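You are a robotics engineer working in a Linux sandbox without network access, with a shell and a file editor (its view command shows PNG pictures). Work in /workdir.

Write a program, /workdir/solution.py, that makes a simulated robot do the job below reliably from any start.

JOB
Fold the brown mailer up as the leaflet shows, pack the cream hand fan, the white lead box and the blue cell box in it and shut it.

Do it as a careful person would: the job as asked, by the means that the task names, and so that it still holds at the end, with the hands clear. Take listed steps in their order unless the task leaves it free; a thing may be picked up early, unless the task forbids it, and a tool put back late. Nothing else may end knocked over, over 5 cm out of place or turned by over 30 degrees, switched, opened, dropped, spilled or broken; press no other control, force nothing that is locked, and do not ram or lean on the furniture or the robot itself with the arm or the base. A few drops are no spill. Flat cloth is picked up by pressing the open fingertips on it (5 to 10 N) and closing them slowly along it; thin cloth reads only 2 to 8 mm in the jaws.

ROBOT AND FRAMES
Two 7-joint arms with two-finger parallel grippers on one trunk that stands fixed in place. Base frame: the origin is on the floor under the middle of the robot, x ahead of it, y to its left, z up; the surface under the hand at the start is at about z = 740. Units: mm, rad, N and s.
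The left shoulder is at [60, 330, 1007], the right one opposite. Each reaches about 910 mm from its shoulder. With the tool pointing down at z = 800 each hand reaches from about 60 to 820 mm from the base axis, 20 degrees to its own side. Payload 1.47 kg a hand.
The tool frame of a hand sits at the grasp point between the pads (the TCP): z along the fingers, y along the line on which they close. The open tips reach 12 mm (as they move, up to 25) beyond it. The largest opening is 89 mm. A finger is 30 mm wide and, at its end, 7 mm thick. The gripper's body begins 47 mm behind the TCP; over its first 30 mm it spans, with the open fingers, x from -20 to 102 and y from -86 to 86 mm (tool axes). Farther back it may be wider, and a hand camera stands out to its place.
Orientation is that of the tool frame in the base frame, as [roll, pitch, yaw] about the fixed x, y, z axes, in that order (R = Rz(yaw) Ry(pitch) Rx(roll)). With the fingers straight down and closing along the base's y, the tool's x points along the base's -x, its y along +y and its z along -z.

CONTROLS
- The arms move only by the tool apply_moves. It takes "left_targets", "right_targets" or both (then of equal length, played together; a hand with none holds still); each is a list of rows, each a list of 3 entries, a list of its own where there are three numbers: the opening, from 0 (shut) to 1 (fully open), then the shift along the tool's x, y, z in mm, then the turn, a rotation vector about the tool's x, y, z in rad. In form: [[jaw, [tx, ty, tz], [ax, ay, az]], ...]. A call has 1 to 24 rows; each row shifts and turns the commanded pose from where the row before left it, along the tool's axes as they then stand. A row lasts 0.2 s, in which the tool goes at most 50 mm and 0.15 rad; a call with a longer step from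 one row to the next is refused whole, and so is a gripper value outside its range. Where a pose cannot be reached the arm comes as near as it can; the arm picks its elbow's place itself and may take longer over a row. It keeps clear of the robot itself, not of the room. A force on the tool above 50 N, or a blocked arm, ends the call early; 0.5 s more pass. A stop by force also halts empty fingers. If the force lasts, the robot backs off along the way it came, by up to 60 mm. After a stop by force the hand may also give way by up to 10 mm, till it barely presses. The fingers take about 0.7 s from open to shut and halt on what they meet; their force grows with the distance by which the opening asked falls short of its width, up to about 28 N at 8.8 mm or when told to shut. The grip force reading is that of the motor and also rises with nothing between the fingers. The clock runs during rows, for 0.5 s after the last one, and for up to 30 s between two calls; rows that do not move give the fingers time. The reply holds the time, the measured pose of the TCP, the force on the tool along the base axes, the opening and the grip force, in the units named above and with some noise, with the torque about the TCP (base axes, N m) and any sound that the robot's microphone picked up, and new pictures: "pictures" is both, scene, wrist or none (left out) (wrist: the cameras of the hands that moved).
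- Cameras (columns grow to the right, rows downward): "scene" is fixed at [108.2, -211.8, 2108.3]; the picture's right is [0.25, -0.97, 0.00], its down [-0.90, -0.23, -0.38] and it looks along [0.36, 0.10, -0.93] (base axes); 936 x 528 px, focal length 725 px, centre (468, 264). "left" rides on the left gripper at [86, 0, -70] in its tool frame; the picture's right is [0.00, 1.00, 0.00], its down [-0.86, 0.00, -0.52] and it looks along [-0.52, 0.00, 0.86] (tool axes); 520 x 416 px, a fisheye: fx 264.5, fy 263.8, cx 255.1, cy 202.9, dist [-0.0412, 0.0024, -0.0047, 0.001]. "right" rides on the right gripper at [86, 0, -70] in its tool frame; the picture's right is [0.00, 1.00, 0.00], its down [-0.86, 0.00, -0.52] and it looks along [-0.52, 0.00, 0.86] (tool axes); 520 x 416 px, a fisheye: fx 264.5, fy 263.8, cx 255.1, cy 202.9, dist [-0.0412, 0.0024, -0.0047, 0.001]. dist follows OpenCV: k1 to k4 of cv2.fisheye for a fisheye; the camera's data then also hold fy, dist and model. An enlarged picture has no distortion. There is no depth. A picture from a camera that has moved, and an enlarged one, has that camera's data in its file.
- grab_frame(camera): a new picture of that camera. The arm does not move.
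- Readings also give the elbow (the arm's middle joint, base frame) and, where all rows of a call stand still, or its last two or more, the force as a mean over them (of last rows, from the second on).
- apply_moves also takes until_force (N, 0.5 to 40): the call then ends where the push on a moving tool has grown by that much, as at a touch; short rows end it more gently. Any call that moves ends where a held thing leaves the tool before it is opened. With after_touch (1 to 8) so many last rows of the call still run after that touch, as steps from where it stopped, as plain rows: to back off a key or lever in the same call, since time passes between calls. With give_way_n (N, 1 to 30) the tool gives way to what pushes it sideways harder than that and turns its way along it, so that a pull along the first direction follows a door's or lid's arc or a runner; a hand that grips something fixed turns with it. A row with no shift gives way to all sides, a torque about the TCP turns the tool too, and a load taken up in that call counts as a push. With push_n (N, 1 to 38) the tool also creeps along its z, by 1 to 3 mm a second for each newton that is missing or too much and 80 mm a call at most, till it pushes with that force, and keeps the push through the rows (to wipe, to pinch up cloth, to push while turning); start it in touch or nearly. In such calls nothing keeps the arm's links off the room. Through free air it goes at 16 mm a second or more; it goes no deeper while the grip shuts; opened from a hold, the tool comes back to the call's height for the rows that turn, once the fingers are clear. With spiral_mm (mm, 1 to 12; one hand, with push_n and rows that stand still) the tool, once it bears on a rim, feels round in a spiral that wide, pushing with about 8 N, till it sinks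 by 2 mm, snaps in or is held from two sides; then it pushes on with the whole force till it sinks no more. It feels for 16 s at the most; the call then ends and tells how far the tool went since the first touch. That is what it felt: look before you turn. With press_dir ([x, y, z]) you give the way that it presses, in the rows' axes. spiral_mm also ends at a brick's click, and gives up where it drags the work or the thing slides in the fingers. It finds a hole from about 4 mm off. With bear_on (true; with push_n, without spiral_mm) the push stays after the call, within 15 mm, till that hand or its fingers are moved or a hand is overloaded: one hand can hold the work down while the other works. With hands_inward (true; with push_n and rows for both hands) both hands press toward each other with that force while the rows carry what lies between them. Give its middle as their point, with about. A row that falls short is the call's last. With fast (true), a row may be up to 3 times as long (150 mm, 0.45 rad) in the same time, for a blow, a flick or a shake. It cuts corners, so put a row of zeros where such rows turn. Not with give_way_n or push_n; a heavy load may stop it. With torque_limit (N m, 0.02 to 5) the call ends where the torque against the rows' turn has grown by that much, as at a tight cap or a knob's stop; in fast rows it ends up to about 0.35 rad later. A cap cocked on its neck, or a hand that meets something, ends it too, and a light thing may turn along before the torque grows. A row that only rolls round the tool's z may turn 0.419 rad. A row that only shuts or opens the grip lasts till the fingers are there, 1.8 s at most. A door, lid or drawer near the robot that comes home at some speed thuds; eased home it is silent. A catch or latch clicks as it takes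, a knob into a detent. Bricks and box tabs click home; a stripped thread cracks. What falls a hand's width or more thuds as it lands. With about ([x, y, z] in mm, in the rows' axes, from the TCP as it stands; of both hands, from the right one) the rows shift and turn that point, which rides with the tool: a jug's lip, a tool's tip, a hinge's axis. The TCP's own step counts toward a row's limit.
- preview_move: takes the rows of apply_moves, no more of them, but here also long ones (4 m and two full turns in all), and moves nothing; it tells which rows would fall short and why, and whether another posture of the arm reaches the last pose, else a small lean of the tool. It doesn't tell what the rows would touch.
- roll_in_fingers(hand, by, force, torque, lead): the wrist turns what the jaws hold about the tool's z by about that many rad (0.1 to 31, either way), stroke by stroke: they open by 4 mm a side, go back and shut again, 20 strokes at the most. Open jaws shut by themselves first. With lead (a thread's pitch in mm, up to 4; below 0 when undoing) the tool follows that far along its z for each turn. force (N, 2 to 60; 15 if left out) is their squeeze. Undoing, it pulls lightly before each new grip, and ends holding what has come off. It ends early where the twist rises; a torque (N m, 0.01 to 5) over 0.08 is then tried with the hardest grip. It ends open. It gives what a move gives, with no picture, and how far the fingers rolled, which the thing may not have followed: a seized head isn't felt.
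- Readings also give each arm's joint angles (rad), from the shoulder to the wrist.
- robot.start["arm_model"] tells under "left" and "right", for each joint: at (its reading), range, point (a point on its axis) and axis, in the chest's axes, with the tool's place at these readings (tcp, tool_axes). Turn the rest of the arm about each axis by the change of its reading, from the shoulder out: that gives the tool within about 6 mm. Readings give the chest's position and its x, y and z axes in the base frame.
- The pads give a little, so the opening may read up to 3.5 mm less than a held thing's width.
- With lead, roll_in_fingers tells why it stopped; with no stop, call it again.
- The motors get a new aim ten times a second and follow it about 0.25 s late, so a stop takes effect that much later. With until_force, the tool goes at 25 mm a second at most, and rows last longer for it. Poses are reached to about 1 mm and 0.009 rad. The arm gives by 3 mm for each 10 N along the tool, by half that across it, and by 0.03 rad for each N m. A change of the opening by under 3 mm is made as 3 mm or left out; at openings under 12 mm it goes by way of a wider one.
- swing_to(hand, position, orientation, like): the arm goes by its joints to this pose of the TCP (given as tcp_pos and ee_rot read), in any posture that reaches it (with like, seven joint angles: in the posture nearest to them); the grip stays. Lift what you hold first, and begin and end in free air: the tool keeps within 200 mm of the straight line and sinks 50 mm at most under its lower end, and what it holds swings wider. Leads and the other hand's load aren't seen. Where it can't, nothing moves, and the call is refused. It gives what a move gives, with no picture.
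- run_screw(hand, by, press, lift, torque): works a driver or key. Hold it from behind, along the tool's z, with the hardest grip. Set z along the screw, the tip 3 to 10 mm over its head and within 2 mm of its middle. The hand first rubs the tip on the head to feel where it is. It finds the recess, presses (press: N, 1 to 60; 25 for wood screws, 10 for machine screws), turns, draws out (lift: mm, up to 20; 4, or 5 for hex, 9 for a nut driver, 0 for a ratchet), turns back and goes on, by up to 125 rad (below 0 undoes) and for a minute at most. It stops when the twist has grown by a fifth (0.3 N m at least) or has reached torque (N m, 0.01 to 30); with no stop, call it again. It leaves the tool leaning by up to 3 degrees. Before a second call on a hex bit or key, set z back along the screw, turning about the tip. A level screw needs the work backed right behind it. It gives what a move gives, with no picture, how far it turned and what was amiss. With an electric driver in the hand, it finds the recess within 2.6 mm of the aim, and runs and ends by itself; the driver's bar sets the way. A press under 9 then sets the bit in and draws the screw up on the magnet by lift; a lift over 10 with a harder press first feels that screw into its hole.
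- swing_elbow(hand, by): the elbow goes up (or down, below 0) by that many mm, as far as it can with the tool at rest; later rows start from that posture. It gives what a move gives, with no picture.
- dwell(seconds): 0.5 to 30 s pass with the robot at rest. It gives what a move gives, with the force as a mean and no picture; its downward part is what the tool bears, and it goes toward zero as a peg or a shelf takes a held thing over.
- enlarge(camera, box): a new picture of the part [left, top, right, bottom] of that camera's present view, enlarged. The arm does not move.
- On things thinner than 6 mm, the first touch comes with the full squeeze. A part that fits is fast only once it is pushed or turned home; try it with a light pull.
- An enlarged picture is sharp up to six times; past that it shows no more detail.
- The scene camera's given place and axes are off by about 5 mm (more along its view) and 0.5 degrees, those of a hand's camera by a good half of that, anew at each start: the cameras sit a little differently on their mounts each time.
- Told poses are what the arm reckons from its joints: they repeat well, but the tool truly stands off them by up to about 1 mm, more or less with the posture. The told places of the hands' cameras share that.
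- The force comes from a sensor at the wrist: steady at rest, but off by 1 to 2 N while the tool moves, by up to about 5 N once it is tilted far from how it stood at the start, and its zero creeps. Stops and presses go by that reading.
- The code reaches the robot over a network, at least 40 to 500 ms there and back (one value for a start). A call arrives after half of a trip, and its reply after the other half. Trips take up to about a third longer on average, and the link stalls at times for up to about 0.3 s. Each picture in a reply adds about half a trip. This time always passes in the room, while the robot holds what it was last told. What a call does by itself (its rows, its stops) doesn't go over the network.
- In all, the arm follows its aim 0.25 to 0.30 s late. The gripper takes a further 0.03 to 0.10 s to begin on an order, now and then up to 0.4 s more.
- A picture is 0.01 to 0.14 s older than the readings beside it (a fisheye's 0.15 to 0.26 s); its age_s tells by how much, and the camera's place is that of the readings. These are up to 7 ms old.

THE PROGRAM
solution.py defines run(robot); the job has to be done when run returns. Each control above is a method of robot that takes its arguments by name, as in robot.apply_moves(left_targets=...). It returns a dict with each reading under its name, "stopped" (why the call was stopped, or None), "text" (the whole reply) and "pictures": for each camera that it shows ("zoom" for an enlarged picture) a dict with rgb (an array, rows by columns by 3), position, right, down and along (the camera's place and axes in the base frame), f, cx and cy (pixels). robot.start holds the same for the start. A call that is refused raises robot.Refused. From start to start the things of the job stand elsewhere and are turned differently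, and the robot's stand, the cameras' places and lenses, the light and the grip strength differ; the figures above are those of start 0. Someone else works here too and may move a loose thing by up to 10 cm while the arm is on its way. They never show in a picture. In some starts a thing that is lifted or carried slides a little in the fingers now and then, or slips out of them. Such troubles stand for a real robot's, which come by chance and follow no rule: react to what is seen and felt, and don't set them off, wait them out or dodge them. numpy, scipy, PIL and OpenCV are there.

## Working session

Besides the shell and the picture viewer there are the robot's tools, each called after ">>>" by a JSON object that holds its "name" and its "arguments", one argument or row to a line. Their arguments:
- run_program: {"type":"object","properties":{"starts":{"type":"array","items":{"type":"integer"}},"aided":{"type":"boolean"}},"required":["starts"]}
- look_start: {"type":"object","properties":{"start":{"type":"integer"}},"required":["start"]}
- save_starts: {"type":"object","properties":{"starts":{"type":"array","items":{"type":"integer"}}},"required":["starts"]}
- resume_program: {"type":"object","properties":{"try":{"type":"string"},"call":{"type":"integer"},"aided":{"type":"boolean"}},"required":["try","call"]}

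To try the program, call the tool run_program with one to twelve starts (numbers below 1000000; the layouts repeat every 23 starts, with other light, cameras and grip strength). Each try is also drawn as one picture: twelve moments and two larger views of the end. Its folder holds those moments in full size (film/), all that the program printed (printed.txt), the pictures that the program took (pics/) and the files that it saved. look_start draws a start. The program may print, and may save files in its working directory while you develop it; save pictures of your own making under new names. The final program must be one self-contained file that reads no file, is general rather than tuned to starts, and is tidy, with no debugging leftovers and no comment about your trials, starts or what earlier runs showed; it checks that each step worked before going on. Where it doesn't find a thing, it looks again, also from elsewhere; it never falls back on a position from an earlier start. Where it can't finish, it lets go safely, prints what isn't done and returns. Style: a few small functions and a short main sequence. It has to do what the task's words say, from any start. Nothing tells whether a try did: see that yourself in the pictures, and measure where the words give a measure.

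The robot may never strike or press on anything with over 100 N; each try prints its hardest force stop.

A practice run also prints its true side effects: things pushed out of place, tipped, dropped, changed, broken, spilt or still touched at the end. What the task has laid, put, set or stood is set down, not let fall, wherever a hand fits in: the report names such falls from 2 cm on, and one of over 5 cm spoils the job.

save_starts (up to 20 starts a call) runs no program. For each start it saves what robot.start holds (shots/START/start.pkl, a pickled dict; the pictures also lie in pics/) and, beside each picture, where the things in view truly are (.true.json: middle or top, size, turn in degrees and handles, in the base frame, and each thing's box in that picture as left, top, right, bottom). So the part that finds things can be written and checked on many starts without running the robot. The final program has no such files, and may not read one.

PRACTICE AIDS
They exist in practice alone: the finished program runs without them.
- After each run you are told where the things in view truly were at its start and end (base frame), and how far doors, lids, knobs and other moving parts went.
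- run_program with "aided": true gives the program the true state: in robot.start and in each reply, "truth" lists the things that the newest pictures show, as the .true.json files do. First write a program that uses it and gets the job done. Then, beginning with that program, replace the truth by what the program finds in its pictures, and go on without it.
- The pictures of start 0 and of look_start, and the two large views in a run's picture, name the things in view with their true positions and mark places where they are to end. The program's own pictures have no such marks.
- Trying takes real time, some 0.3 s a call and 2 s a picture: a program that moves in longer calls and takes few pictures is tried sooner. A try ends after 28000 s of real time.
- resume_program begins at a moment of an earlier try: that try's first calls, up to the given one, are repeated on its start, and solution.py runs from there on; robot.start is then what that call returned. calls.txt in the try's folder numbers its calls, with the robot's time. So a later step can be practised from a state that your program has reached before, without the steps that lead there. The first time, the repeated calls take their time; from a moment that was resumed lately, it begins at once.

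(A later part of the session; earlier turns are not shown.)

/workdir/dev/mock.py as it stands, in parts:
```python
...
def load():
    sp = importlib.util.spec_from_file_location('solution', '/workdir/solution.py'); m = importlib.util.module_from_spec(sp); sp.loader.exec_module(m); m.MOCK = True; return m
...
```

```bash
cd /workdir; dev/lg 053 "LOOK|==|!!|moved|set down|drag "; grep -A22 "fold_front_wall" runs/053_start1/log.txt | head -30 | cut -c1-200
```

```text
### 053_start1
   moved cream hand fan [-360.1  172.4   50. ] yaw 39.3 tilt 4
   moved cream hand fan [-359.1  172.5   34. ] yaw 39.3 tilt 4
   moved cream hand fan [-360.1  172.4   21. ] yaw 39.3 tilt 4
set down 0.758
   moved white lead box [370.7 370.3  40. ] yaw -21.7 tilt 0
   moved white lead box [370.7 370.3  24. ] yaw -21.7 tilt 0
   moved white lead box [370.7 370.3  10. ] yaw -21.7 tilt 0
set down -0.0607
   moved blue cell box [432.3 100.9  41. ] yaw -49.7 tilt 0
   moved blue cell box [430.3 100.6  25. ] yaw -49.7 tilt 0
   moved blue cell box [431.1 101.8  11. ] yaw -49.7 tilt 0
set down -0.66
LOOK [349.7  66.7 -97.2] moved [-0.2  0.2  0. ] miss 0.005 seen 0.99 | true d=[0.7 0.3 0.2] t0 
== raise the front wall
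drag [-32.5 -14.1   0. ]
LOOK [340.1  89.  -97.5] moved [-20.9 -12.4  -0.2] miss 0.005 seen 0.99 | true d=[1.  0.  0.5] t0 
53 t107 fold_front_wall:627 r[  99 -105    9] F[0 0 0] g89 !! right hand out of reach, approached as far as the arm can: row 5 (row 5: the arm would meet the robot's body; short by 4.0 mm and 0.0 rad)
LOOK [343.   88.4 -96.7] moved [0.3 3.  0.8] miss 0.004 seen 0.99 f=71 b=0 l=-1 | true d=[ 0.5 -1.  -0.3] t0 fw=72
== raise the back wall
LOOK [372.4   3.5 -90.6] moved [-5.2 -1.6 -0.4] miss 0.017 seen 0.99 f=67 b=100 l=-4 lbe=-38 rbe=-38 | true d=[ 0.5 -1.4  0.6] t0 lbe=-36 rlw=7
LOOK [471.5  -2.2 -91.1] moved [ 0.1 21.5 -0.8] miss 0.151 seen 0.99 f=47 | true d=[  1.2 -20.4   0.1] t0 rlw=7
LOOK [471.5  -2.2 -91.1] moved [ 0.1 21.5 -0.8] miss 0.151 seen 0.99 f=47 | true d=[  1.2 -20.4   0.1] t0 rlw=7
LOOK [468.5  -2.2 -91.6] moved [ 0.1 18.5 -1.3] miss 0.150 seen 0.97 f=49 | true d=[  1.3 -17.4   0.6] t0 lbe=-36 rbe=-36 rlw=7
LOOK [468.5  -2.2 -91.6] moved [ 0.1 18.5 -1.3] miss 0.150 seen 0.97 f=49 | true d=[  1.3 -17.4   0.6] t0 lbe=-36 rbe=-36 rlw=7
LOOK [471.6  -2.2 -91.2] moved [ 0.  21.6 -0.9] miss 0.152 seen 0.99 f=47 | true d=[  1.3 -20.5   0.2] t0 rlw=7
LOOK [471.6  -2.2 -91.2] moved [ 0.  21.6 -0.9] miss 0.152 seen 0.99 f=47 | true d=[  1.3 -20.5   0.2] t0 rlw=7
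### 053_start15
   moved blue cell box [ 382.9 -182.9   40. ] yaw 173 tilt 0
   moved blue cell box [ 382.9 -182.9   24. ] yaw 173 tilt 0
   moved blue cell box [ 383.4 -182.    11. ] yaw 173 tilt 0
set down -0.0599
LOOK [503.3  84.1 -59.5] moved [-0.2  0.2  0. ] miss 0.005 seen 0.99 | true d=[ 2.2 -0.4 -0.5] t0 
== raise the front wall
drag [ 25.6 -15.7   0. ]
LOOK [500.5  58.9 -59. ] moved [ 20.3 -15.2   0.5] miss 0.004 seen 0.99 | true d=[ 1.9 -0.6 -0. ] t0 
LOOK [502.8  61.  -59.7] moved [-0.5  3.1 -0.7] miss 0.006 seen 0.99 f=72 b=-1 l=1 | true d=[ 1.8 -0.8 -0.3] t0 fw=74 lfe=-4 rfe=-4
== raise the back wall
LOOK [452.    5.1 -88.7] moved [-5.1  2.   1.3] miss 0.018 seen 0.98 f=67 b=101 l=-4 lbe=-39 rbe=-40 | true d=[ 2.1  0.9 -0.3] t0 lbe=-39 rfe=-4 rlw=7
== turn the right ears in
LOOK [453.3   6.  -88. ] moved [-0.9  1.3  0.7] miss 0.015 seen 0.98 f=65 b=87 l=-5 rfe=86 rbe=84 | true d=[ 2.1  0.6 -0. ] t0 rbe=83 rfe=82 rlw=8
== turn the left ears in
LOOK [454.2   6.  -88.1] moved [ 0.   0.9 -0.1] miss 0.012 seen 0.99 f=68 b=83 l=-5 lfe=77 lbe=74 | true d=[ 2.  -0.3  0.1] t0 lbe=82 lfe=81 rbe=83 rfe=82 rlw=8
== lock the right side
LOOK [455.9   3.5 -88.7] moved [ 2.6  1.6 -0.7] miss 0.014 seen 0.98 f=91 b=91 l=-5 ro=89 | true d=[2.5 2.  0.7] t0 lbe=82 lfe=81 rbe=90 rfe=90 riw=93 rlw=8 row=90 rwt=86
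== lock the left side
LOOK [455.3   7.3 -89.4] moved [-3.9 -0.5 -0.6] miss 0.014 seen 0.98 f=91 b=91 l=-3 lo=90 | true d=[1.4 2.6 0.4] t0 lfe=90 liw=94 low=90 lwt=86 rfe=90 riw=94 rlw=8 row=90 rwt=86
== cream hand fan
   moved cream hand fan [ -5.6   3.7 108. ] yaw 119 tilt 9
   moved cream hand fan [-7.6  4.7 37. ] yaw 119 tilt 9
   moved cream hand fan [-6.6  4.7 28. ] yaw 119 tilt 9
set down 3.96
   moved cream hand fan [-7.6  6.7 24. ] yaw 120 tilt 4
== white lead box
   moved white lead box [ 53.9 -44.9  98. ] yaw 180 tilt 15
   moved white lead box [ 54.8 -46.   26. ] yaw 180 tilt 15
   moved white lead box [ 54.8 -46.   17. ] yaw 180 tilt 15
set down 3.96
   moved white lead box [ 54.8 -48.   13. ] yaw 179 tilt 0
== blue cell box
   moved blue cell box [55.3 -4.  98. ] yaw 197 tilt 0
   moved blue cell box [56.3 -4.  27. ] yaw 197 tilt 0
   moved blue cell box [55.3 -4.  21. ] yaw 197 tilt 0
set down 7.04
   moved blue cell box [55.3 -3.  14. ] yaw 197 tilt 0
LOOK [456.5   6.4 -89.4] moved [ 0.9  1.1 -0. ] miss 0.006 seen 0.80 lw=1 rw=7 l=-1 | true d=[ 0.4 -0.5  0.4] t0 lfe=90 liw=94 low=90 lwt=86 rfe=90 riw=94 rlw=8 row=90 rwt=86
== bend the wings in
LOOK [455.3   7.8 -90.7] moved [-1.4 -1.2 -1.2] miss 0.017 seen 0.80 lw=61 rw=54 | true d=[-0.2  1.7  0.7] t0 lfe=90 liw=94 llw=58 low=90 lwt=86 rfe=90 riw=94 rlw=57 row=90 rwt=86
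== bend the tuck flap in
   moved cream hand fan [-7.2  0.6 24. ] yaw 126 tilt 4
LOOK [458.4   5.9 -90.9] moved [ 1.9  3.2 -0.3] miss 0.009 seen 0.78 lw=102 rw=94 t=56 l=-1 | true d=[ 0.9 -1.4 -0.1] t0 lfe=90 liw=94 llw=103 low=90 lwt=86 rfe=90 riw=94 rlw=94 row=90 rwt=86 tf=57
== shut the lid
   moved cream hand fan [-8.2  2.4 24. ] yaw 124 tilt 4
   moved cream hand fan [-7.  -8.5 24. ] yaw 125 tilt 4
   moved white lead box [ 54.9 -64.5  13. ] yaw 179 tilt 0
   moved blue cell box [ 55.2 -16.5  14. ] yaw 197 tilt 0
LOOK [449.1   5.5 -90.9] moved [ 0.6 -9.3  0.1] miss 0.006 seen 0.99 l=90 | true d=[ 0.5 -0.1 -0.1] t0 lfe=90 liw=94 llw=103 low=90 lwt=86 rbe=90 rfe=90 riw=94 rlw=93 row=90 rwt=86
### 053_start6
   moved cream hand fan [-438.   153.5   51. ] yaw -17.7 tilt 4
   moved cream hand fan [-439.1  152.6   35. ] yaw -17.7 tilt 4
   moved cream hand fan [-439.1  152.6   21. ] yaw -17.7 tilt 4
set down -0.142
   moved blue cell box [342.4   7.5  41. ] yaw -38.7 tilt 0
   moved blue cell box [342.4   7.5  24. ] yaw -38.7 tilt 0
   moved blue cell box [343.4   7.4  11. ] yaw -38.7 tilt 0
set down -0.16
LOOK [530.9 -19.9 -84.3] moved [-0.1  0.3  0. ] miss 0.003 seen 0.98 | true d=[ 1.  -1.   0.3] t0 
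== raise the front wall
drag [0.8 8.2 0. ]
LOOK [539.5 -19.2 -84.3] moved [ 0.1  8.6 -0. ] miss 0.003 seen 0.98 | true d=[ 0.8 -0.6  0.3] t0 
46 t89 fold_front_wall:629 l[-99 -85  47] F[-3 -6 -2] g89 !! left hand out of reach, approached as far as the arm can: row 1 (row 1: the arm would meet the other arm; short by 8.0 mm and 0.0 rad)
### 053_start8
   moved cream hand fan [-426.2 -278.2   51. ] yaw 49.3 tilt 4
   moved cream hand fan [-426.7 -277.3   35. ] yaw 49.3 tilt 4
   moved cream hand fan [-426.7 -277.3   21. ] yaw 49.3 tilt 4
set down 0.558
LOOK [ 520.5  -92.8 -119.3] moved [-0.2  0.3  0. ] miss 0.003 seen 0.96 | true d=[ 1.  -1.2  0.3] t0 
== raise the front wall
drag [-28.4 -35.4   0. ]
LOOK [ 498.7  -55.8 -120.1] moved [-21.6 -37.1  -0.9] miss 0.004 seen 0.99 | true d=[ 0.6 -0.5  0.1] t0 
drag [-4.1  3.2  0. ]
LOOK [ 502.5  -55.3 -120.3] moved [-2.3  3.  -0.2] miss 0.004 seen 0.99 | true d=[ 0.5 -1.4  0.3] t0 
LOOK [ 506.2  -57.9 -118.9] moved [0.4 4.6 1.4] miss 0.004 seen 0.99 f=73 b=-0 l=-0 | true d=[ 0.7 -1.  -0.1] t0 fw=73
== raise the back wall
LOOK [453.6   2.3 -89.1] moved [-4.5  3.6  1.1] miss 0.013 seen 0.98 f=67 b=102 l=-4 lbe=-41 rbe=-41 | true d=[ 0.2 -0.6  0.1] t0 lbe=-39 rlw=7
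== turn the right ears in
LOOK [454.1   2.4 -89.2] moved [-0.2  0.5 -0.1] miss 0.013 seen 0.99 f=66 b=88 l=-5 rfe=81 rbe=83 | true d=[ 0.4 -1.1  0.2] t0 rbe=84 rfe=83 rlw=7
== turn the left ears in
LOOK [454.4   2.6 -89.3] moved [-0.2  0.3 -0.1] miss 0.013 seen 0.99 f=69 b=83 l=-5 lfe=79 lbe=81 | true d=[ 0.6 -1.4  0.3] t0 lbe=83 lfe=82 rbe=84 rfe=83 rlw=7
== lock the right side
LOOK [456.6  -2.  -90.4] moved [ 4.6  2.2 -1.1] miss 0.017 seen 0.99 f=91 b=92 l=-6 ro=90 | true d=[1.  0.4 0.4] t0 lfe=81 rbe=90 rfe=90 riw=93 rlw=7 row=90 rwt=86
== lock the left side
LOOK [460.    2.  -90.8] moved [-4.   3.4 -0.4] miss 0.017 seen 0.98 f=91 b=93 l=-5 lo=90 | true d=[1.  0.  0.8] t0 lfe=90 liw=92 low=90 lwt=87 rfe=90 riw=93 rlw=7 row=90 rwt=86
== cream hand fan
   moved cream hand fan [ -8.    3.9 107. ] yaw 120 tilt 10
   moved cream hand fan [-9.   3.9 35. ] yaw 120 tilt 10
   moved cream hand fan [-8.   3.9 28. ] yaw 120 tilt 10
set down 4.96
   moved cream hand fan [-10.    5.8  24. ] yaw 120 tilt 4
== white lead box
   moved white lead box [458.6  36.6  10. ] yaw -45.2 tilt 0
   moved white lead box [477.8  19.9  10. ] yaw -45.2 tilt 0
   moved white lead box [ 53.7 -44.2  97. ] yaw 181 tilt 15
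   moved white lead box [ 53.7 -44.2  26. ] yaw 181 tilt 16
   moved white lead box [ 52.7 -44.3  17. ] yaw 181 tilt 15
set down 4.06
   moved white lead box [ 52.7 -45.3  13. ] yaw 180 tilt 0
== blue cell box
   moved blue cell box [ 58.1  -3.2 100. ] yaw 197 tilt 0
   moved blue cell box [59.1 -4.2 29. ] yaw 197 tilt 1
   moved blue cell box [59.1 -3.2 14. ] yaw 197 tilt 0
set down -0.96
LOOK [462.5   1.8 -90.2] moved [0.2 2.5 0.7] miss 0.010 seen 0.80 lw=1 rw=7 l=-0 | true d=[ 0.8 -2.5  0.2] t0 lfe=90 liw=92 low=90 lwt=87 rfe=90 riw=93 rlw=7 row=90 rwt=86
== bend the wings in
LOOK [461.1   2.4 -90.4] moved [-0.6 -1.4 -0.2] miss 0.027 seen 0.80 lw=55 rw=57 | true d=[ 0.4  0.9 -0.6] t0 lfe=90 liw=92 llw=58 low=90 lwt=87 rfe=90 riw=93 rlw=57 row=90 rwt=86
== bend the tuck flap in
   moved white lead box [ 54.8 -52.7  13. ] yaw 178 tilt 0
LOOK [464.3   0.1 -90.9] moved [ 2.3  3.2 -0.6] miss 0.013 seen 0.80 lw=105 rw=90 t=55 l=-1 | true d=[ 0.1 -2.3 -0.1] t0 lfe=90 liw=92 llw=104 low=90 lwt=87 rfe=90 riw=94 rlw=93 row=90 rwt=86 tf=56
== shut the lid
   moved cream hand fan [-6.8 -8.4 24. ] yaw 126 tilt 4
   moved white lead box [ 55.1 -62.4  13. ] yaw 179 tilt 0
   moved blue cell box [ 60.4 -16.3  14. ] yaw 197 tilt 0
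LOOK [455.   -0.1 -90.5] moved [ 0.3 -9.3  0.4] miss 0.009 seen 0.99 l=90 | true d=[ 0.9 -1.   0.5] t0 lfe=90 liw=92 llw=103 low=90 lwt=87 rbe=90 rfe=90 riw=94 rlw=93 row=90 rwt=86
48 t100 fold_front_wall:624 l[-54  15  33] F[1 0 0] g0 r[  99 -112   98] F[0 0 0] g89
   snap d=[1.  0.  0.5] t0 
49 t101 fold_front_wall:625 l[-54  15   7] F[1 0 0] g0
   snap d=[1.  0.  0.5] t0 
50 t103 fold_front_wall:625 l[-54  15   3] F[-1 -5 17] g0
   snap d=[1.  0.  0.5] t0 
51 t104 fold_front_wall:625 l[-54  15   3] F[ 0  0 16] g0
   snap d=[1.  0.  0.5] t0 
52 t105 fold_front_wall:626 r[  99 -112   29] F[0 0 0] g89
   snap d=[1.  0.  0.5] t0 
53 t107 fold_front_wall:627 r[  99 -105    9] F[0 0 0] g89 !! right hand out of reach, approached as far as the arm can: row 5 (row 5: the arm would meet the robot's body; short by 4.0 mm and 0.0 rad)
   snap d=[1.  0.  0.5] t0 
54 t110 fold_front_wall:628 r[100 -87  51] F[ 2 -3 -4] g89
   snap d=[0.8 2.  0.5] t0 fw=35
55 t113 fold_front_wall:629 r[ 98 -10  72] F[ 0 -3  3] g89
   snap d=[0.8 2.  0.5] t0 fw=110
56 t115 fold_front_wall:630 r[97 11 51] F[ 1 -5  6] g90
   snap d=[0.8 2.  0.5] t0 fw=139 lfe=-9 rfe=-9
57 t117 fold_front_wall:631 r[ 99 -69 128] F[1 0 0] g89
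   snap d=[0.8 2.  0.5] t0 fw=72
58 t119 fold_front_wall:632 l[-54  11 106] F[0 0 0] g0
   snap d=[0.8 2.  0.5] t0 fw=72
59 t120 view_from:350 l[-84  -8 237] F[0 0 0] g0 r[129 -88 253] F[0 0 0] g89
60 t123 view_from:351 l[-241  -39  300] F[0 2 0] g0 r[245 -47 315] F[0 0 1] g89
61 t125 view_from:352 l[-244  -45  310] F[0 1 0] g89 r[245 -47 315] F[0 0 0] g89
LOOK [343.   88.4 -96.7] moved [0.3 3.  0.8] miss 0.004 seen 0.99 f=71 b=0 l=-1 | true d=[ 0.5 -1.  -0.3] t0 fw=72
== raise the back wall
62 t129 pinch_front_wall:637 l[-62 -90 108] F[0 1 1] g70
63 t131 pinch_front_wall:638 l[-62 -77  47] F[0 0 0] g70
64 t133 pinch_front_wall:639 l[-60 -76  42] F[0 1 1] g3
```

View /workdir/runs/053_start8/film.png

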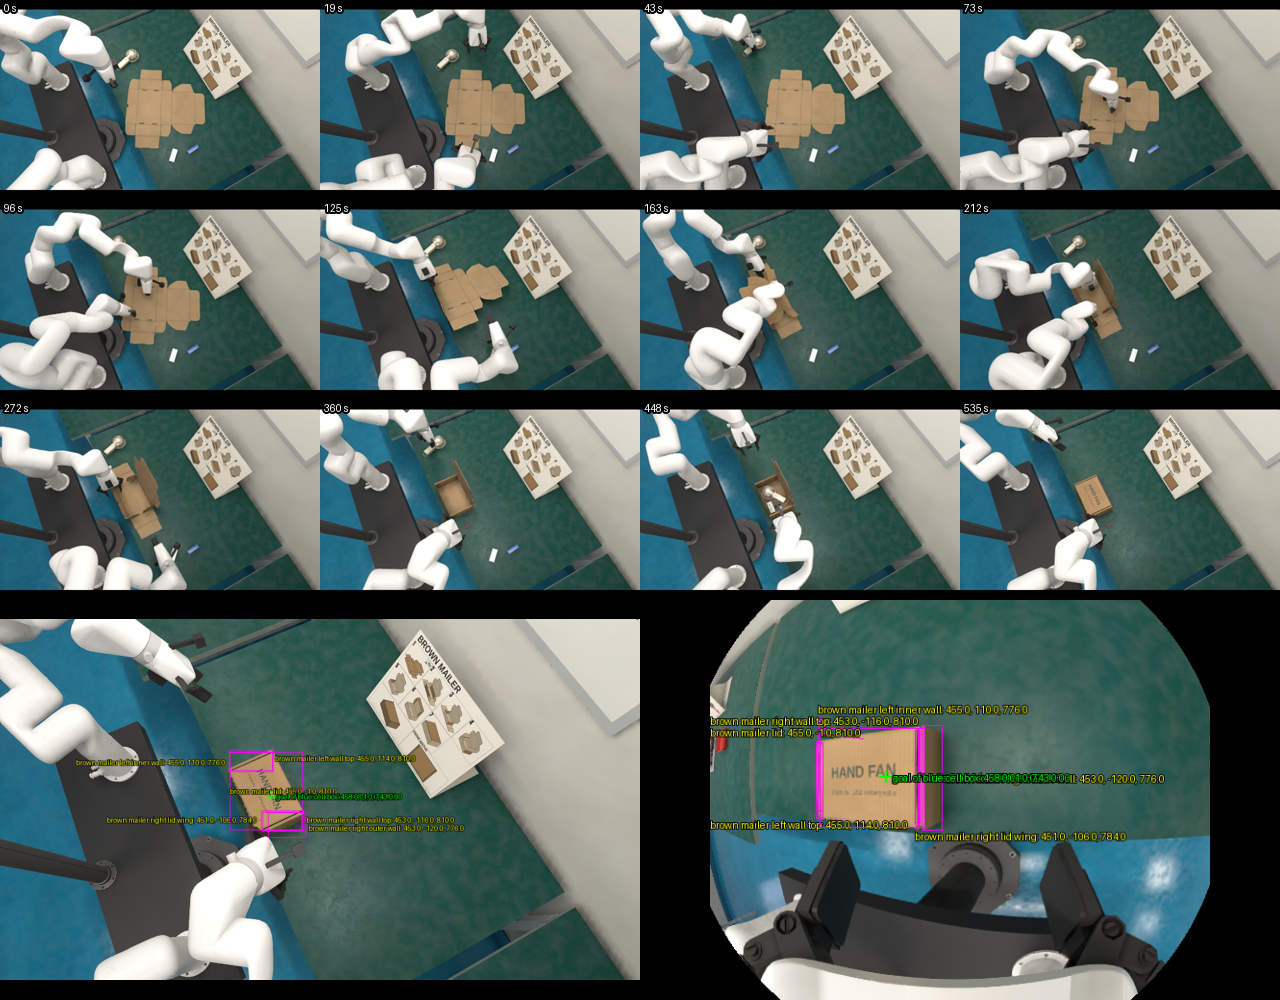

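```bash
cd /workdir; cat > dev/jn.py <<'E'
import pickle,zlib,sys,glob,re,numpy as np
np.set_printoptions(precision=1,suppress=True,linewidth=200,floatmode='fixed',sign=' ')
d=glob.glob(f'/workdir/runs/{sys.argv[1]}')[0]; L=pickle.load(open(d+'/tape.pkl','rb')); pat=sys.argv[2]; last=None
for l in open(d+'/log.txt'):
    m=re.match(r'(\d+) t\d+ (\S+)',l)
    if m and re.search(pat,m[2]):
        r=pickle.loads(zlib.decompress(L[int(m[1])][1]))
        if 'left_elbow' in r: print(m[1],m[2][:22].ljust(22),*(f"{np.array(r[h+'_joint angles'])} {np.int32(r[h+'_elbow'])}" for h in ('left','right')))
E
python3 dev/jn.py 053_start6 'view_from:352|survey|pick:497|fold_front_wall:62[49]'; echo; python3 dev/jn.py 053_start8 'view_from:352'
```

```text
1 survey:462             [ 0.5 -0.1  0.0  2.1  0.0  1.1 -2.6] [   84   316  1303] [-0.6 -0.5  0.7  2.1  0.3  1.4  1.5] [   4 -248 1288]
2 survey:462             [-1.2 -0.8  0.9  2.1  0.6  1.6  1.2] [   28   141  1234] [-0.6 -0.5  0.7  2.1  0.3  1.4  1.5] [   4 -248 1288]
4 view_from:352          [-1.5 -0.6  1.4  1.7  0.8  1.6  1.5] [  105   164  1250] [-0.6  0.2  0.8  1.6 -0.0  1.4  1.7] [ 158 -349 1287]
6 view_from:352          [-1.1  0.1  1.1  2.1  0.4  1.0 -1.4] [  124   353  1297] [-1.0  0.5  1.1  1.7 -0.0  1.2 -1.3] [ 191 -450 1244]
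8 view_from:352          [-0.9 -1.0  0.8  2.5  1.1  1.2 -0.4] [ -52  121 1186] [-1.2 -0.8  0.9  2.3  1.1  1.3 -0.7] [  31 -145 1239]
29 view_from:352          [-1.0 -1.1  0.8  2.4  1.2  1.4 -0.4] [ -33   95 1164] [-1.3 -0.9  0.9  2.3  1.2  1.4 -0.7] [  41 -124 1222]
38 view_from:352          [-1.0 -1.1  0.8  2.4  1.2  1.4 -0.4] [ -33   95 1164] [-1.2 -0.8  0.9  2.3  1.1  1.3 -0.7] [  37 -135 1231]
39 fold_front_wall:624    [-0.9 -1.2  1.5  2.4  1.2  1.0 -1.6] [ -74   93 1125] [-1.8 -1.0  1.9  1.9  1.3  1.2 -0.5] [ 169  -98 1159]
46 fold_front_wall:629    [-1.0 -1.2  1.7  2.4  1.4  0.9 -1.6] [ -37   71 1117] [-1.8 -1.0  2.0  1.9  1.4  1.2 -0.5] [ 176  -93 1146]

4 view_from:352          [-2.4 -0.9  2.0  0.8  0.9  1.9  1.2] [  261   194  1179] [-0.7 -0.5  0.7  2.1  0.4  1.4  1.9] [   0 -233 1282]
6 view_from:352          [-2.8 -1.1  2.5  0.6  1.0  1.8 -1.7] [  328   267  1116] [-0.1 -0.5 -0.2  2.6  0.4  0.9 -1.2] [ -31 -334 1289]
8 view_from:352          [-1.9 -0.1  2.0  1.9  0.6  1.0 -0.6] [  118   302  1298] [-0.4 -1.3  0.4  2.7  0.6  1.1  0.3] [-177 -206 1138]
20 view_from:352          [-1.3  0.4  1.6  1.9  0.0  0.8 -0.2] [  140   409  1283] [-0.4 -1.3  0.4  2.7  0.6  1.1  0.3] [-172 -203 1144]
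29 view_from:352          [-0.7  0.0  0.9  1.9  0.5  0.9 -0.5] [  119   325  1299] [-0.4 -1.3  0.4  2.7  0.6  1.1  0.3] [-172 -203 1144]
38 view_from:352          [-0.5 -0.1  0.6  2.0  0.6  1.0 -0.6] [   95   315  1302] [-0.4 -1.4  0.5  2.7  0.6  1.2  0.4] [-192 -211 1110]
52 view_from:352          [-0.3 -0.0  0.4  2.0  0.6  1.0 -0.6] [  101   319  1302] [-0.4 -1.4  0.5  2.7  0.6  1.2  0.4] [-186 -193 1105]
81 view_from:352          [-0.3 -0.9  0.3  2.6  0.7  1.0 -0.3] [-123  248 1226] [ 0.0 -0.9  0.1  2.7  0.4  0.9 -0.0] [-132 -326 1235]
98 view_from:352          [-0.2 -0.9  0.2  2.6  0.6  1.0 -0.1] [-129  279 1230] [ 0.1 -0.8  0.1  2.6  0.4  0.9 -0.0] [-121 -337 1243]
115 view_from:352          [-0.3 -0.9  0.3  2.6  0.6  1.0 -0.2] [-127  257 1226] [ 0.1 -0.8  0.0  2.6  0.3  0.8  0.0] [-119 -347 1243]
135 view_from:352          [-0.2 -0.9  0.2  2.6  0.6  0.9 -0.1] [-127  284 1234] [ 1.0 -1.1 -0.6  2.6 -0.6  0.9  0.8] [ -49 -541 1187]
155 view_from:352          [ 0.7 -0.9 -0.4  2.6 -0.3  0.8  0.5] [ -88  471 1223] [ 1.1 -1.1 -0.7  2.6 -0.7  1.0  0.9] [ -32 -563 1167]
191 view_from:352          [ 1.1 -1.2 -0.7  2.6 -0.8  1.1  0.9] [ -13  578 1153] [ 1.5 -1.5 -0.7  2.6 -1.1  1.4  1.1] [  68 -620 1076]
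202 view_from:352          [ 1.3 -1.3 -0.8  2.6 -0.9  1.2  1.0] [   13   598  1127] [ 1.6 -1.6 -0.7  2.5 -1.2  1.5  1.2] [ 106 -621 1045]
215 view_from:352          [ 1.3 -1.3 -0.8  2.6 -0.9  1.2  1.0] [   15   600  1123] [ 1.6 -1.6 -0.7  2.5 -1.1  1.5  1.2] [ 103 -621 1047]
228 view_from:352          [ 1.2 -1.2 -0.8  2.6 -0.9  1.1  0.9] [    6   591  1139] [ 1.5 -1.5 -0.7  2.5 -1.1  1.5  1.2] [  85 -621 1065]
```

```bash
cd /workdir; for s in 8 15; do grep -A45 "== cream" runs/053_start$s/log.txt | grep -E "sight|==|pack:|moved" | cut -c1-110 | awk '!/sight/ || $(NF-1)<0.3'; done | head -70; grep -E "fold_side" runs/053_start8/log.txt | cut -c1-150
```

```text
== cream hand fan
sight cream hand fan left [486.9 415.4  19.6] 0.0284 0.998
sight cream hand fan left [488.1 415.6  20.1] 0.172 0.921
160 t369 pack:569 l[ 7 15 94] F[ 0  0 -1] g36
   moved cream hand fan [ -8.    3.9 107. ] yaw 120 tilt 10
   moved cream hand fan [-9.   3.9 35. ] yaw 120 tilt 10
   moved cream hand fan [-8.   3.9 28. ] yaw 120 tilt 10
   moved cream hand fan [-10.    5.8  24. ] yaw 120 tilt 4
164 t377 pack:570 l[ 13   3 101] F[0 0 0] g43
sight cream hand fan left [467.9  11.7 118.5] 0.0472 0.998
165 t382 pack:572 l[-241  -41  300] F[0 0 0] g43
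== white lead box
sight white lead box right [ 516.  -429.2   43.9] 0.0638 0.989
   moved white lead box [458.6  36.6  10. ] yaw -45.2 tilt 0
   moved white lead box [477.8  19.9  10. ] yaw -45.2 tilt 0
sight white lead box right [ 480.5 -481.2   59.4] 0.0817 0.607
sight white lead box right [ 474.  -475.5   44.1] 0.0521 0.992
sight white lead box right [ 474.8 -476.3   45.9] 0.0964 0.982
174 t404 pack:569 r[ 56 -44  98] F[-1  0  0] g30
   moved white lead box [ 53.7 -44.2  97. ] yaw 181 tilt 15
   moved white lead box [ 53.7 -44.2  26. ] yaw 181 tilt 16
   moved white lead box [ 52.7 -44.3  17. ] yaw 181 tilt 15
   moved white lead box [ 52.7 -45.3  13. ] yaw 180 tilt 0
178 t412 pack:570 r[ 56 -22 100] F[0 0 0] g38
sight white lead box right [411.  -45.3 -91.2] 0.111 0.994
179 t416 pack:572 r[241 -40 300] F[0 0 0] g38
== cream hand fan
sight cream hand fan left [623.3 415.4  10.3] 0.0374 0.999
sight cream hand fan left [626.1 415.4  10.6] 0.174 0.877
151 t351 pack:569 l[ 8 15 95] F[ 0  0 -2] g36
   moved cream hand fan [ -5.6   3.7 108. ] yaw 119 tilt 9
   moved cream hand fan [-7.6  4.7 37. ] yaw 119 tilt 9
   moved cream hand fan [-6.6  4.7 28. ] yaw 119 tilt 9
   moved cream hand fan [-7.6  6.7 24. ] yaw 120 tilt 4
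155 t359 pack:570 l[ 14   4 100] F[ 0  0 -1] g43
sight cream hand fan left [462.9  15.  120.1] 0.0691 0.995
156 t364 pack:572 l[-241  -41  301] F[-1  0  0] g43
== white lead box
sight white lead box right [ 621.6 -354.9   82. ] 0.122 0.998
sight white lead box right [ 621.8 -356.4  -98.7] 0.0395 0.992
161 t378 pack:569 r[ 53 -45  99] F[ 0 -1  0] g30
   moved white lead box [ 53.9 -44.9  98. ] yaw 180 tilt 15
   moved white lead box [ 54.8 -46.   26. ] yaw 180 tilt 15
   moved white lead box [ 54.8 -46.   17. ] yaw 180 tilt 15
   moved white lead box [ 54.8 -48.   13. ] yaw 179 tilt 0
165 t386 pack:570 r[ 54 -23 100] F[ 0 -1  0] g38
sight white lead box right [404.7 -43.2 -90.3] 0.12 0.975
166 t390 pack:572 r[239 -39 300] F[0 0 0] g38
== blue cell box
sight blue cell box right [ 540.7 -338.7  113.8] 0.0491 0.998
sight blue cell box right [ 541.1 -340.2  -66. ] 0.0644 0.998
116 t269 fold_side:739 r[306  -9 135] F[0 0 0] g0
120 t277 fold_side:742 l[-50 -77  84] F[0 0 0] g3
121 t279 fold_side:743 r[217  -9  66] F[3 0 1] g0
122 t280 fold_side:744 l[-38 -76  43] F[-3 -1  7] g3 r[205  -9  68] F[1 0 0] g0
123 t282 fold_side:745 l[-37 -76  43] F[-3 -2 13] g3
124 t286 fold_side:746 r[133 -10 111] F[0 0 0] g0
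125 t290 fold_side:748 r[ 74 -10   9] F[-2  0  2] g0
126 t295 fold_side:749 r[113 -13  19] F[-26  -5  -2] g0
127 t297 fold_side:750 r[92 -9 16] F[0 0 0] g0
128 t298 fold_side:751 r[114  -9  82] F[0 0 0] g0
129 t301 fold_side:752 r[113 -10  71] F[1 0 2] g0 !! stopped in row 8 (right hand): the force on the tool changed by as much as was asked; the command
130 t302 fold_side:753 r[175 -10 142] F[0 0 0] g0
131 t303 fold_side:754 l[-39 -77  38] F[0 0 0] g50
132 t305 fold_side:755 l[-39 -77 127] F[0 0 0] g50
136 t314 fold_side:739 l[-305   -9  135] F[0 0 0] g0
140 t321 fold_side:742 r[ 53 -76  61] F[0 0 1] g3
141 t323 fold_side:743 l[-214  -10   65] F[0 0 0] g0
142 t325 fold_side:744 l[-203  -10   68] F[-1  0 -1] g0 r[ 38 -76  42] F[0 0 2] g3
143 t326 fold_side:745 r[ 38 -75  42] F[ 2 -2 14] g3
144 t330 fold_side:746 l[-132  -10  111] F[-1  0  0] g0
145 t334 fold_side:748 l[-73 -11   9] F[ 2 -1  1] g0
146 t339 fold_side:749 l[-113  -14   19] F[26 -6 -3] g0
147 t340 fold_side:750 l[-91 -10  16] F[0 0 0] g0
148 t342 fold_side:751 l[-114  -10   81] F[ 0 -1  0] g0
149 t344 fold_side:752 l[-113  -10   71] F[-1  0  1] g0 !! stopped in row 8 (left hand): the force on the tool changed by as much as was asked; the co
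150 t346 fold_side:753 l[-175  -11  142] F[ 0  0 -1] g0
151 t347 fold_side:754 r[ 40 -77  35] F[0 0 0] g50
152 t348 fold_side:755 r[ 39 -77 125] F[0 0 0] g50
```

```bash
cd /workdir; grep -E "fold_wings|flatten|leave|fold_tuck|shut_lid|snap" runs/053_start15/log.txt | tail -29 | cut -c1-170; grep -E "fold_back|raise_lid|slide" runs/053_start15/log.txt | cut -c1-120
```

```text
179 t421 fold_wings:763 l[-209  -14  255] F[-1  0  0] g70 r[208 -14 255] F[0 0 0] g70
180 t424 fold_wings:764 l[-147   76  186] F[0 0 0] g70 r[145  76 185] F[ 0 -1  0] g70
181 t425 fold_wings:765 l[-144   76  180] F[-1  1 -1] g3 r[142  76 179] F[0 0 1] g3
182 t430 fold_wings:767 r[113  41 180] F[1 0 0] g3
183 t432 fold_wings:767 r[125  45 179] F[-1  0  0] g3
184 t437 fold_wings:767 l[-113   41  180] F[3 1 0] g3
185 t438 fold_wings:767 l[-125   45  180] F[2 2 1] g3
186 t440 fold_wings:768 l[-126   45  179] F[-1  0  0] g24 r[125  45 179] F[0 0 0] g24
187 t441 fold_wings:769 l[-207    5  229] F[-1  1  0] g24 r[206   5 229] F[0 0 0] g24
190 t449 flatten_wings:778 l[-166   75  159] F[-2  0  0] g64 r[165  76 159] F[0 0 1] g64
191 t451 flatten_wings:779 l[-78  75 160] F[-3  0  0] g64 r[ 78  75 160] F[ 1 -1  1] g64
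192 t454 flatten_wings:780 l[-74  75 158] F[-2  0  0] g8 r[ 74  76 157] F[2 0 0] g8
193 t455 leave:788 r[ 78  76 159] F[ 0 -1  0] g64
194 t457 leave:789 r[169  76 159] F[0 0 0] g64
195 t460 fold_tuck:792 r[ 21 115 261] F[0 0 0] g0
196 t465 fold_tuck:793 r[ 37  49 265] F[0 0 0] g0
197 t467 fold_tuck:793 r[ 80  50 294] F[0 0 0] g0
198 t468 leave:788 l[-78  75 160] F[-2  1  0] g64
199 t470 leave:789 l[-171   74  160] F[-1  0  0] g64
203 t482 shut_lid:810 l[-41 124  41] F[-1  1 -1] g0 r[  1  72 277] F[0 0 0] g56
204 t484 shut_lid:811 l[-1 90 31] F[-1  0 -1] g0
205 t489 shut_lid:812 r[ -1 -30 110] F[ 1 -4  7] g58
206 t491 shut_lid:813 r[ -1 -37  86] F[ 0 -4  5] g58
207 t492 shut_lid:814 r[  0 -56  97] F[0 0 0] g58
208 t494 shut_lid:815 r[  0 -60  74] F[0 0 3] g58
209 t494 shut_lid:817 r[  0 -59 103] F[0 0 0] g58
210 t496 shut_lid:818 r[  0 -56  87] F[0 0 0] g0
211 t498 shut_lid:819 r[ -1 -56  72] F[0 0 2] g0 !! stopped in row 5 (right hand): the force on the tool changed by as much as was asked; the commanded pose now lies on t
212 t500 shut_lid:820 l[-191  130  141] F[-1  0 -1] g0 r[  0 -56 138] F[0 0 0] g0
47 t110 slide:648 l[-61 -77  42] F[0 0 0] g3 r[244 -46 311] F[0 0 0] g89
48 t112 raise_lid:676 l[-90 -76 111] F[ 0  1 -1] g3 r[240 127 199] F[ 0 -1  0] g0
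49 t114 raise_lid:677 r[190 215  76] F[ 0 -1  0] g0
50 t116 raise_lid:678 r[130 216  70] F[ 0 -1  0] g0
51 t117 raise_lid:679 l[-61 -76  42] F[-1  1  1] g3
52 t119 raise_lid:680 l[-62 -77  45] F[0 0 0] g60
53 t120 raise_lid:682 l[-62 -77 125] F[ 0  0 -1] g60
54 t122 raise_lid:683 l[-26  -5  57] F[0 0 0] g0
55 t123 raise_lid:684 l[-25  -2  16] F[1 2 9] g0
56 t125 raise_lid:684 l[-26  -2  10] F[ 0  3 10] g0
57 t126 raise_lid:684 l[-26  -2   7] F[-1 -2 15] g0
58 t130 raise_lid:685 r[ 95  78 156] F[0 1 2] g0
59 t132 raise_lid:686 r[130 212  77] F[0 0 0] g0
60 t133 raise_lid:687 l[-26  -4 109] F[0 0 0] g0
61 t136 fold_back_wall:694 l[-166   -9   30] F[0 0 0] g0
62 t137 fold_back_wall:695 l[-166   -9   14] F[0 0 0] g0
63 t139 fold_back_wall:695 l[-166   -9    8] F[ 0 -7 19] g0
64 t140 fold_back_wall:695 l[-166   -9    8] F[ 0 -3 17] g0
65 t145 fold_back_wall:698 r[-40  77  57] F[0 2 3] g0
66 t150 fold_back_wall:699 r[-38  40  38] F[ 7  9 29] g0
67 t158 fold_back_wall:700 l[-166   -9    8] F[ 0 -3 20] g0 r[-38  33  24] F[ 4  7 12] g0
68 t161 fold_back_wall:701 r[230 118 104] F[ 0 -1  0] g0
69 t163 fold_back_wall:702 l[-195  -10  110] F[ 0  0 -1] g0
```

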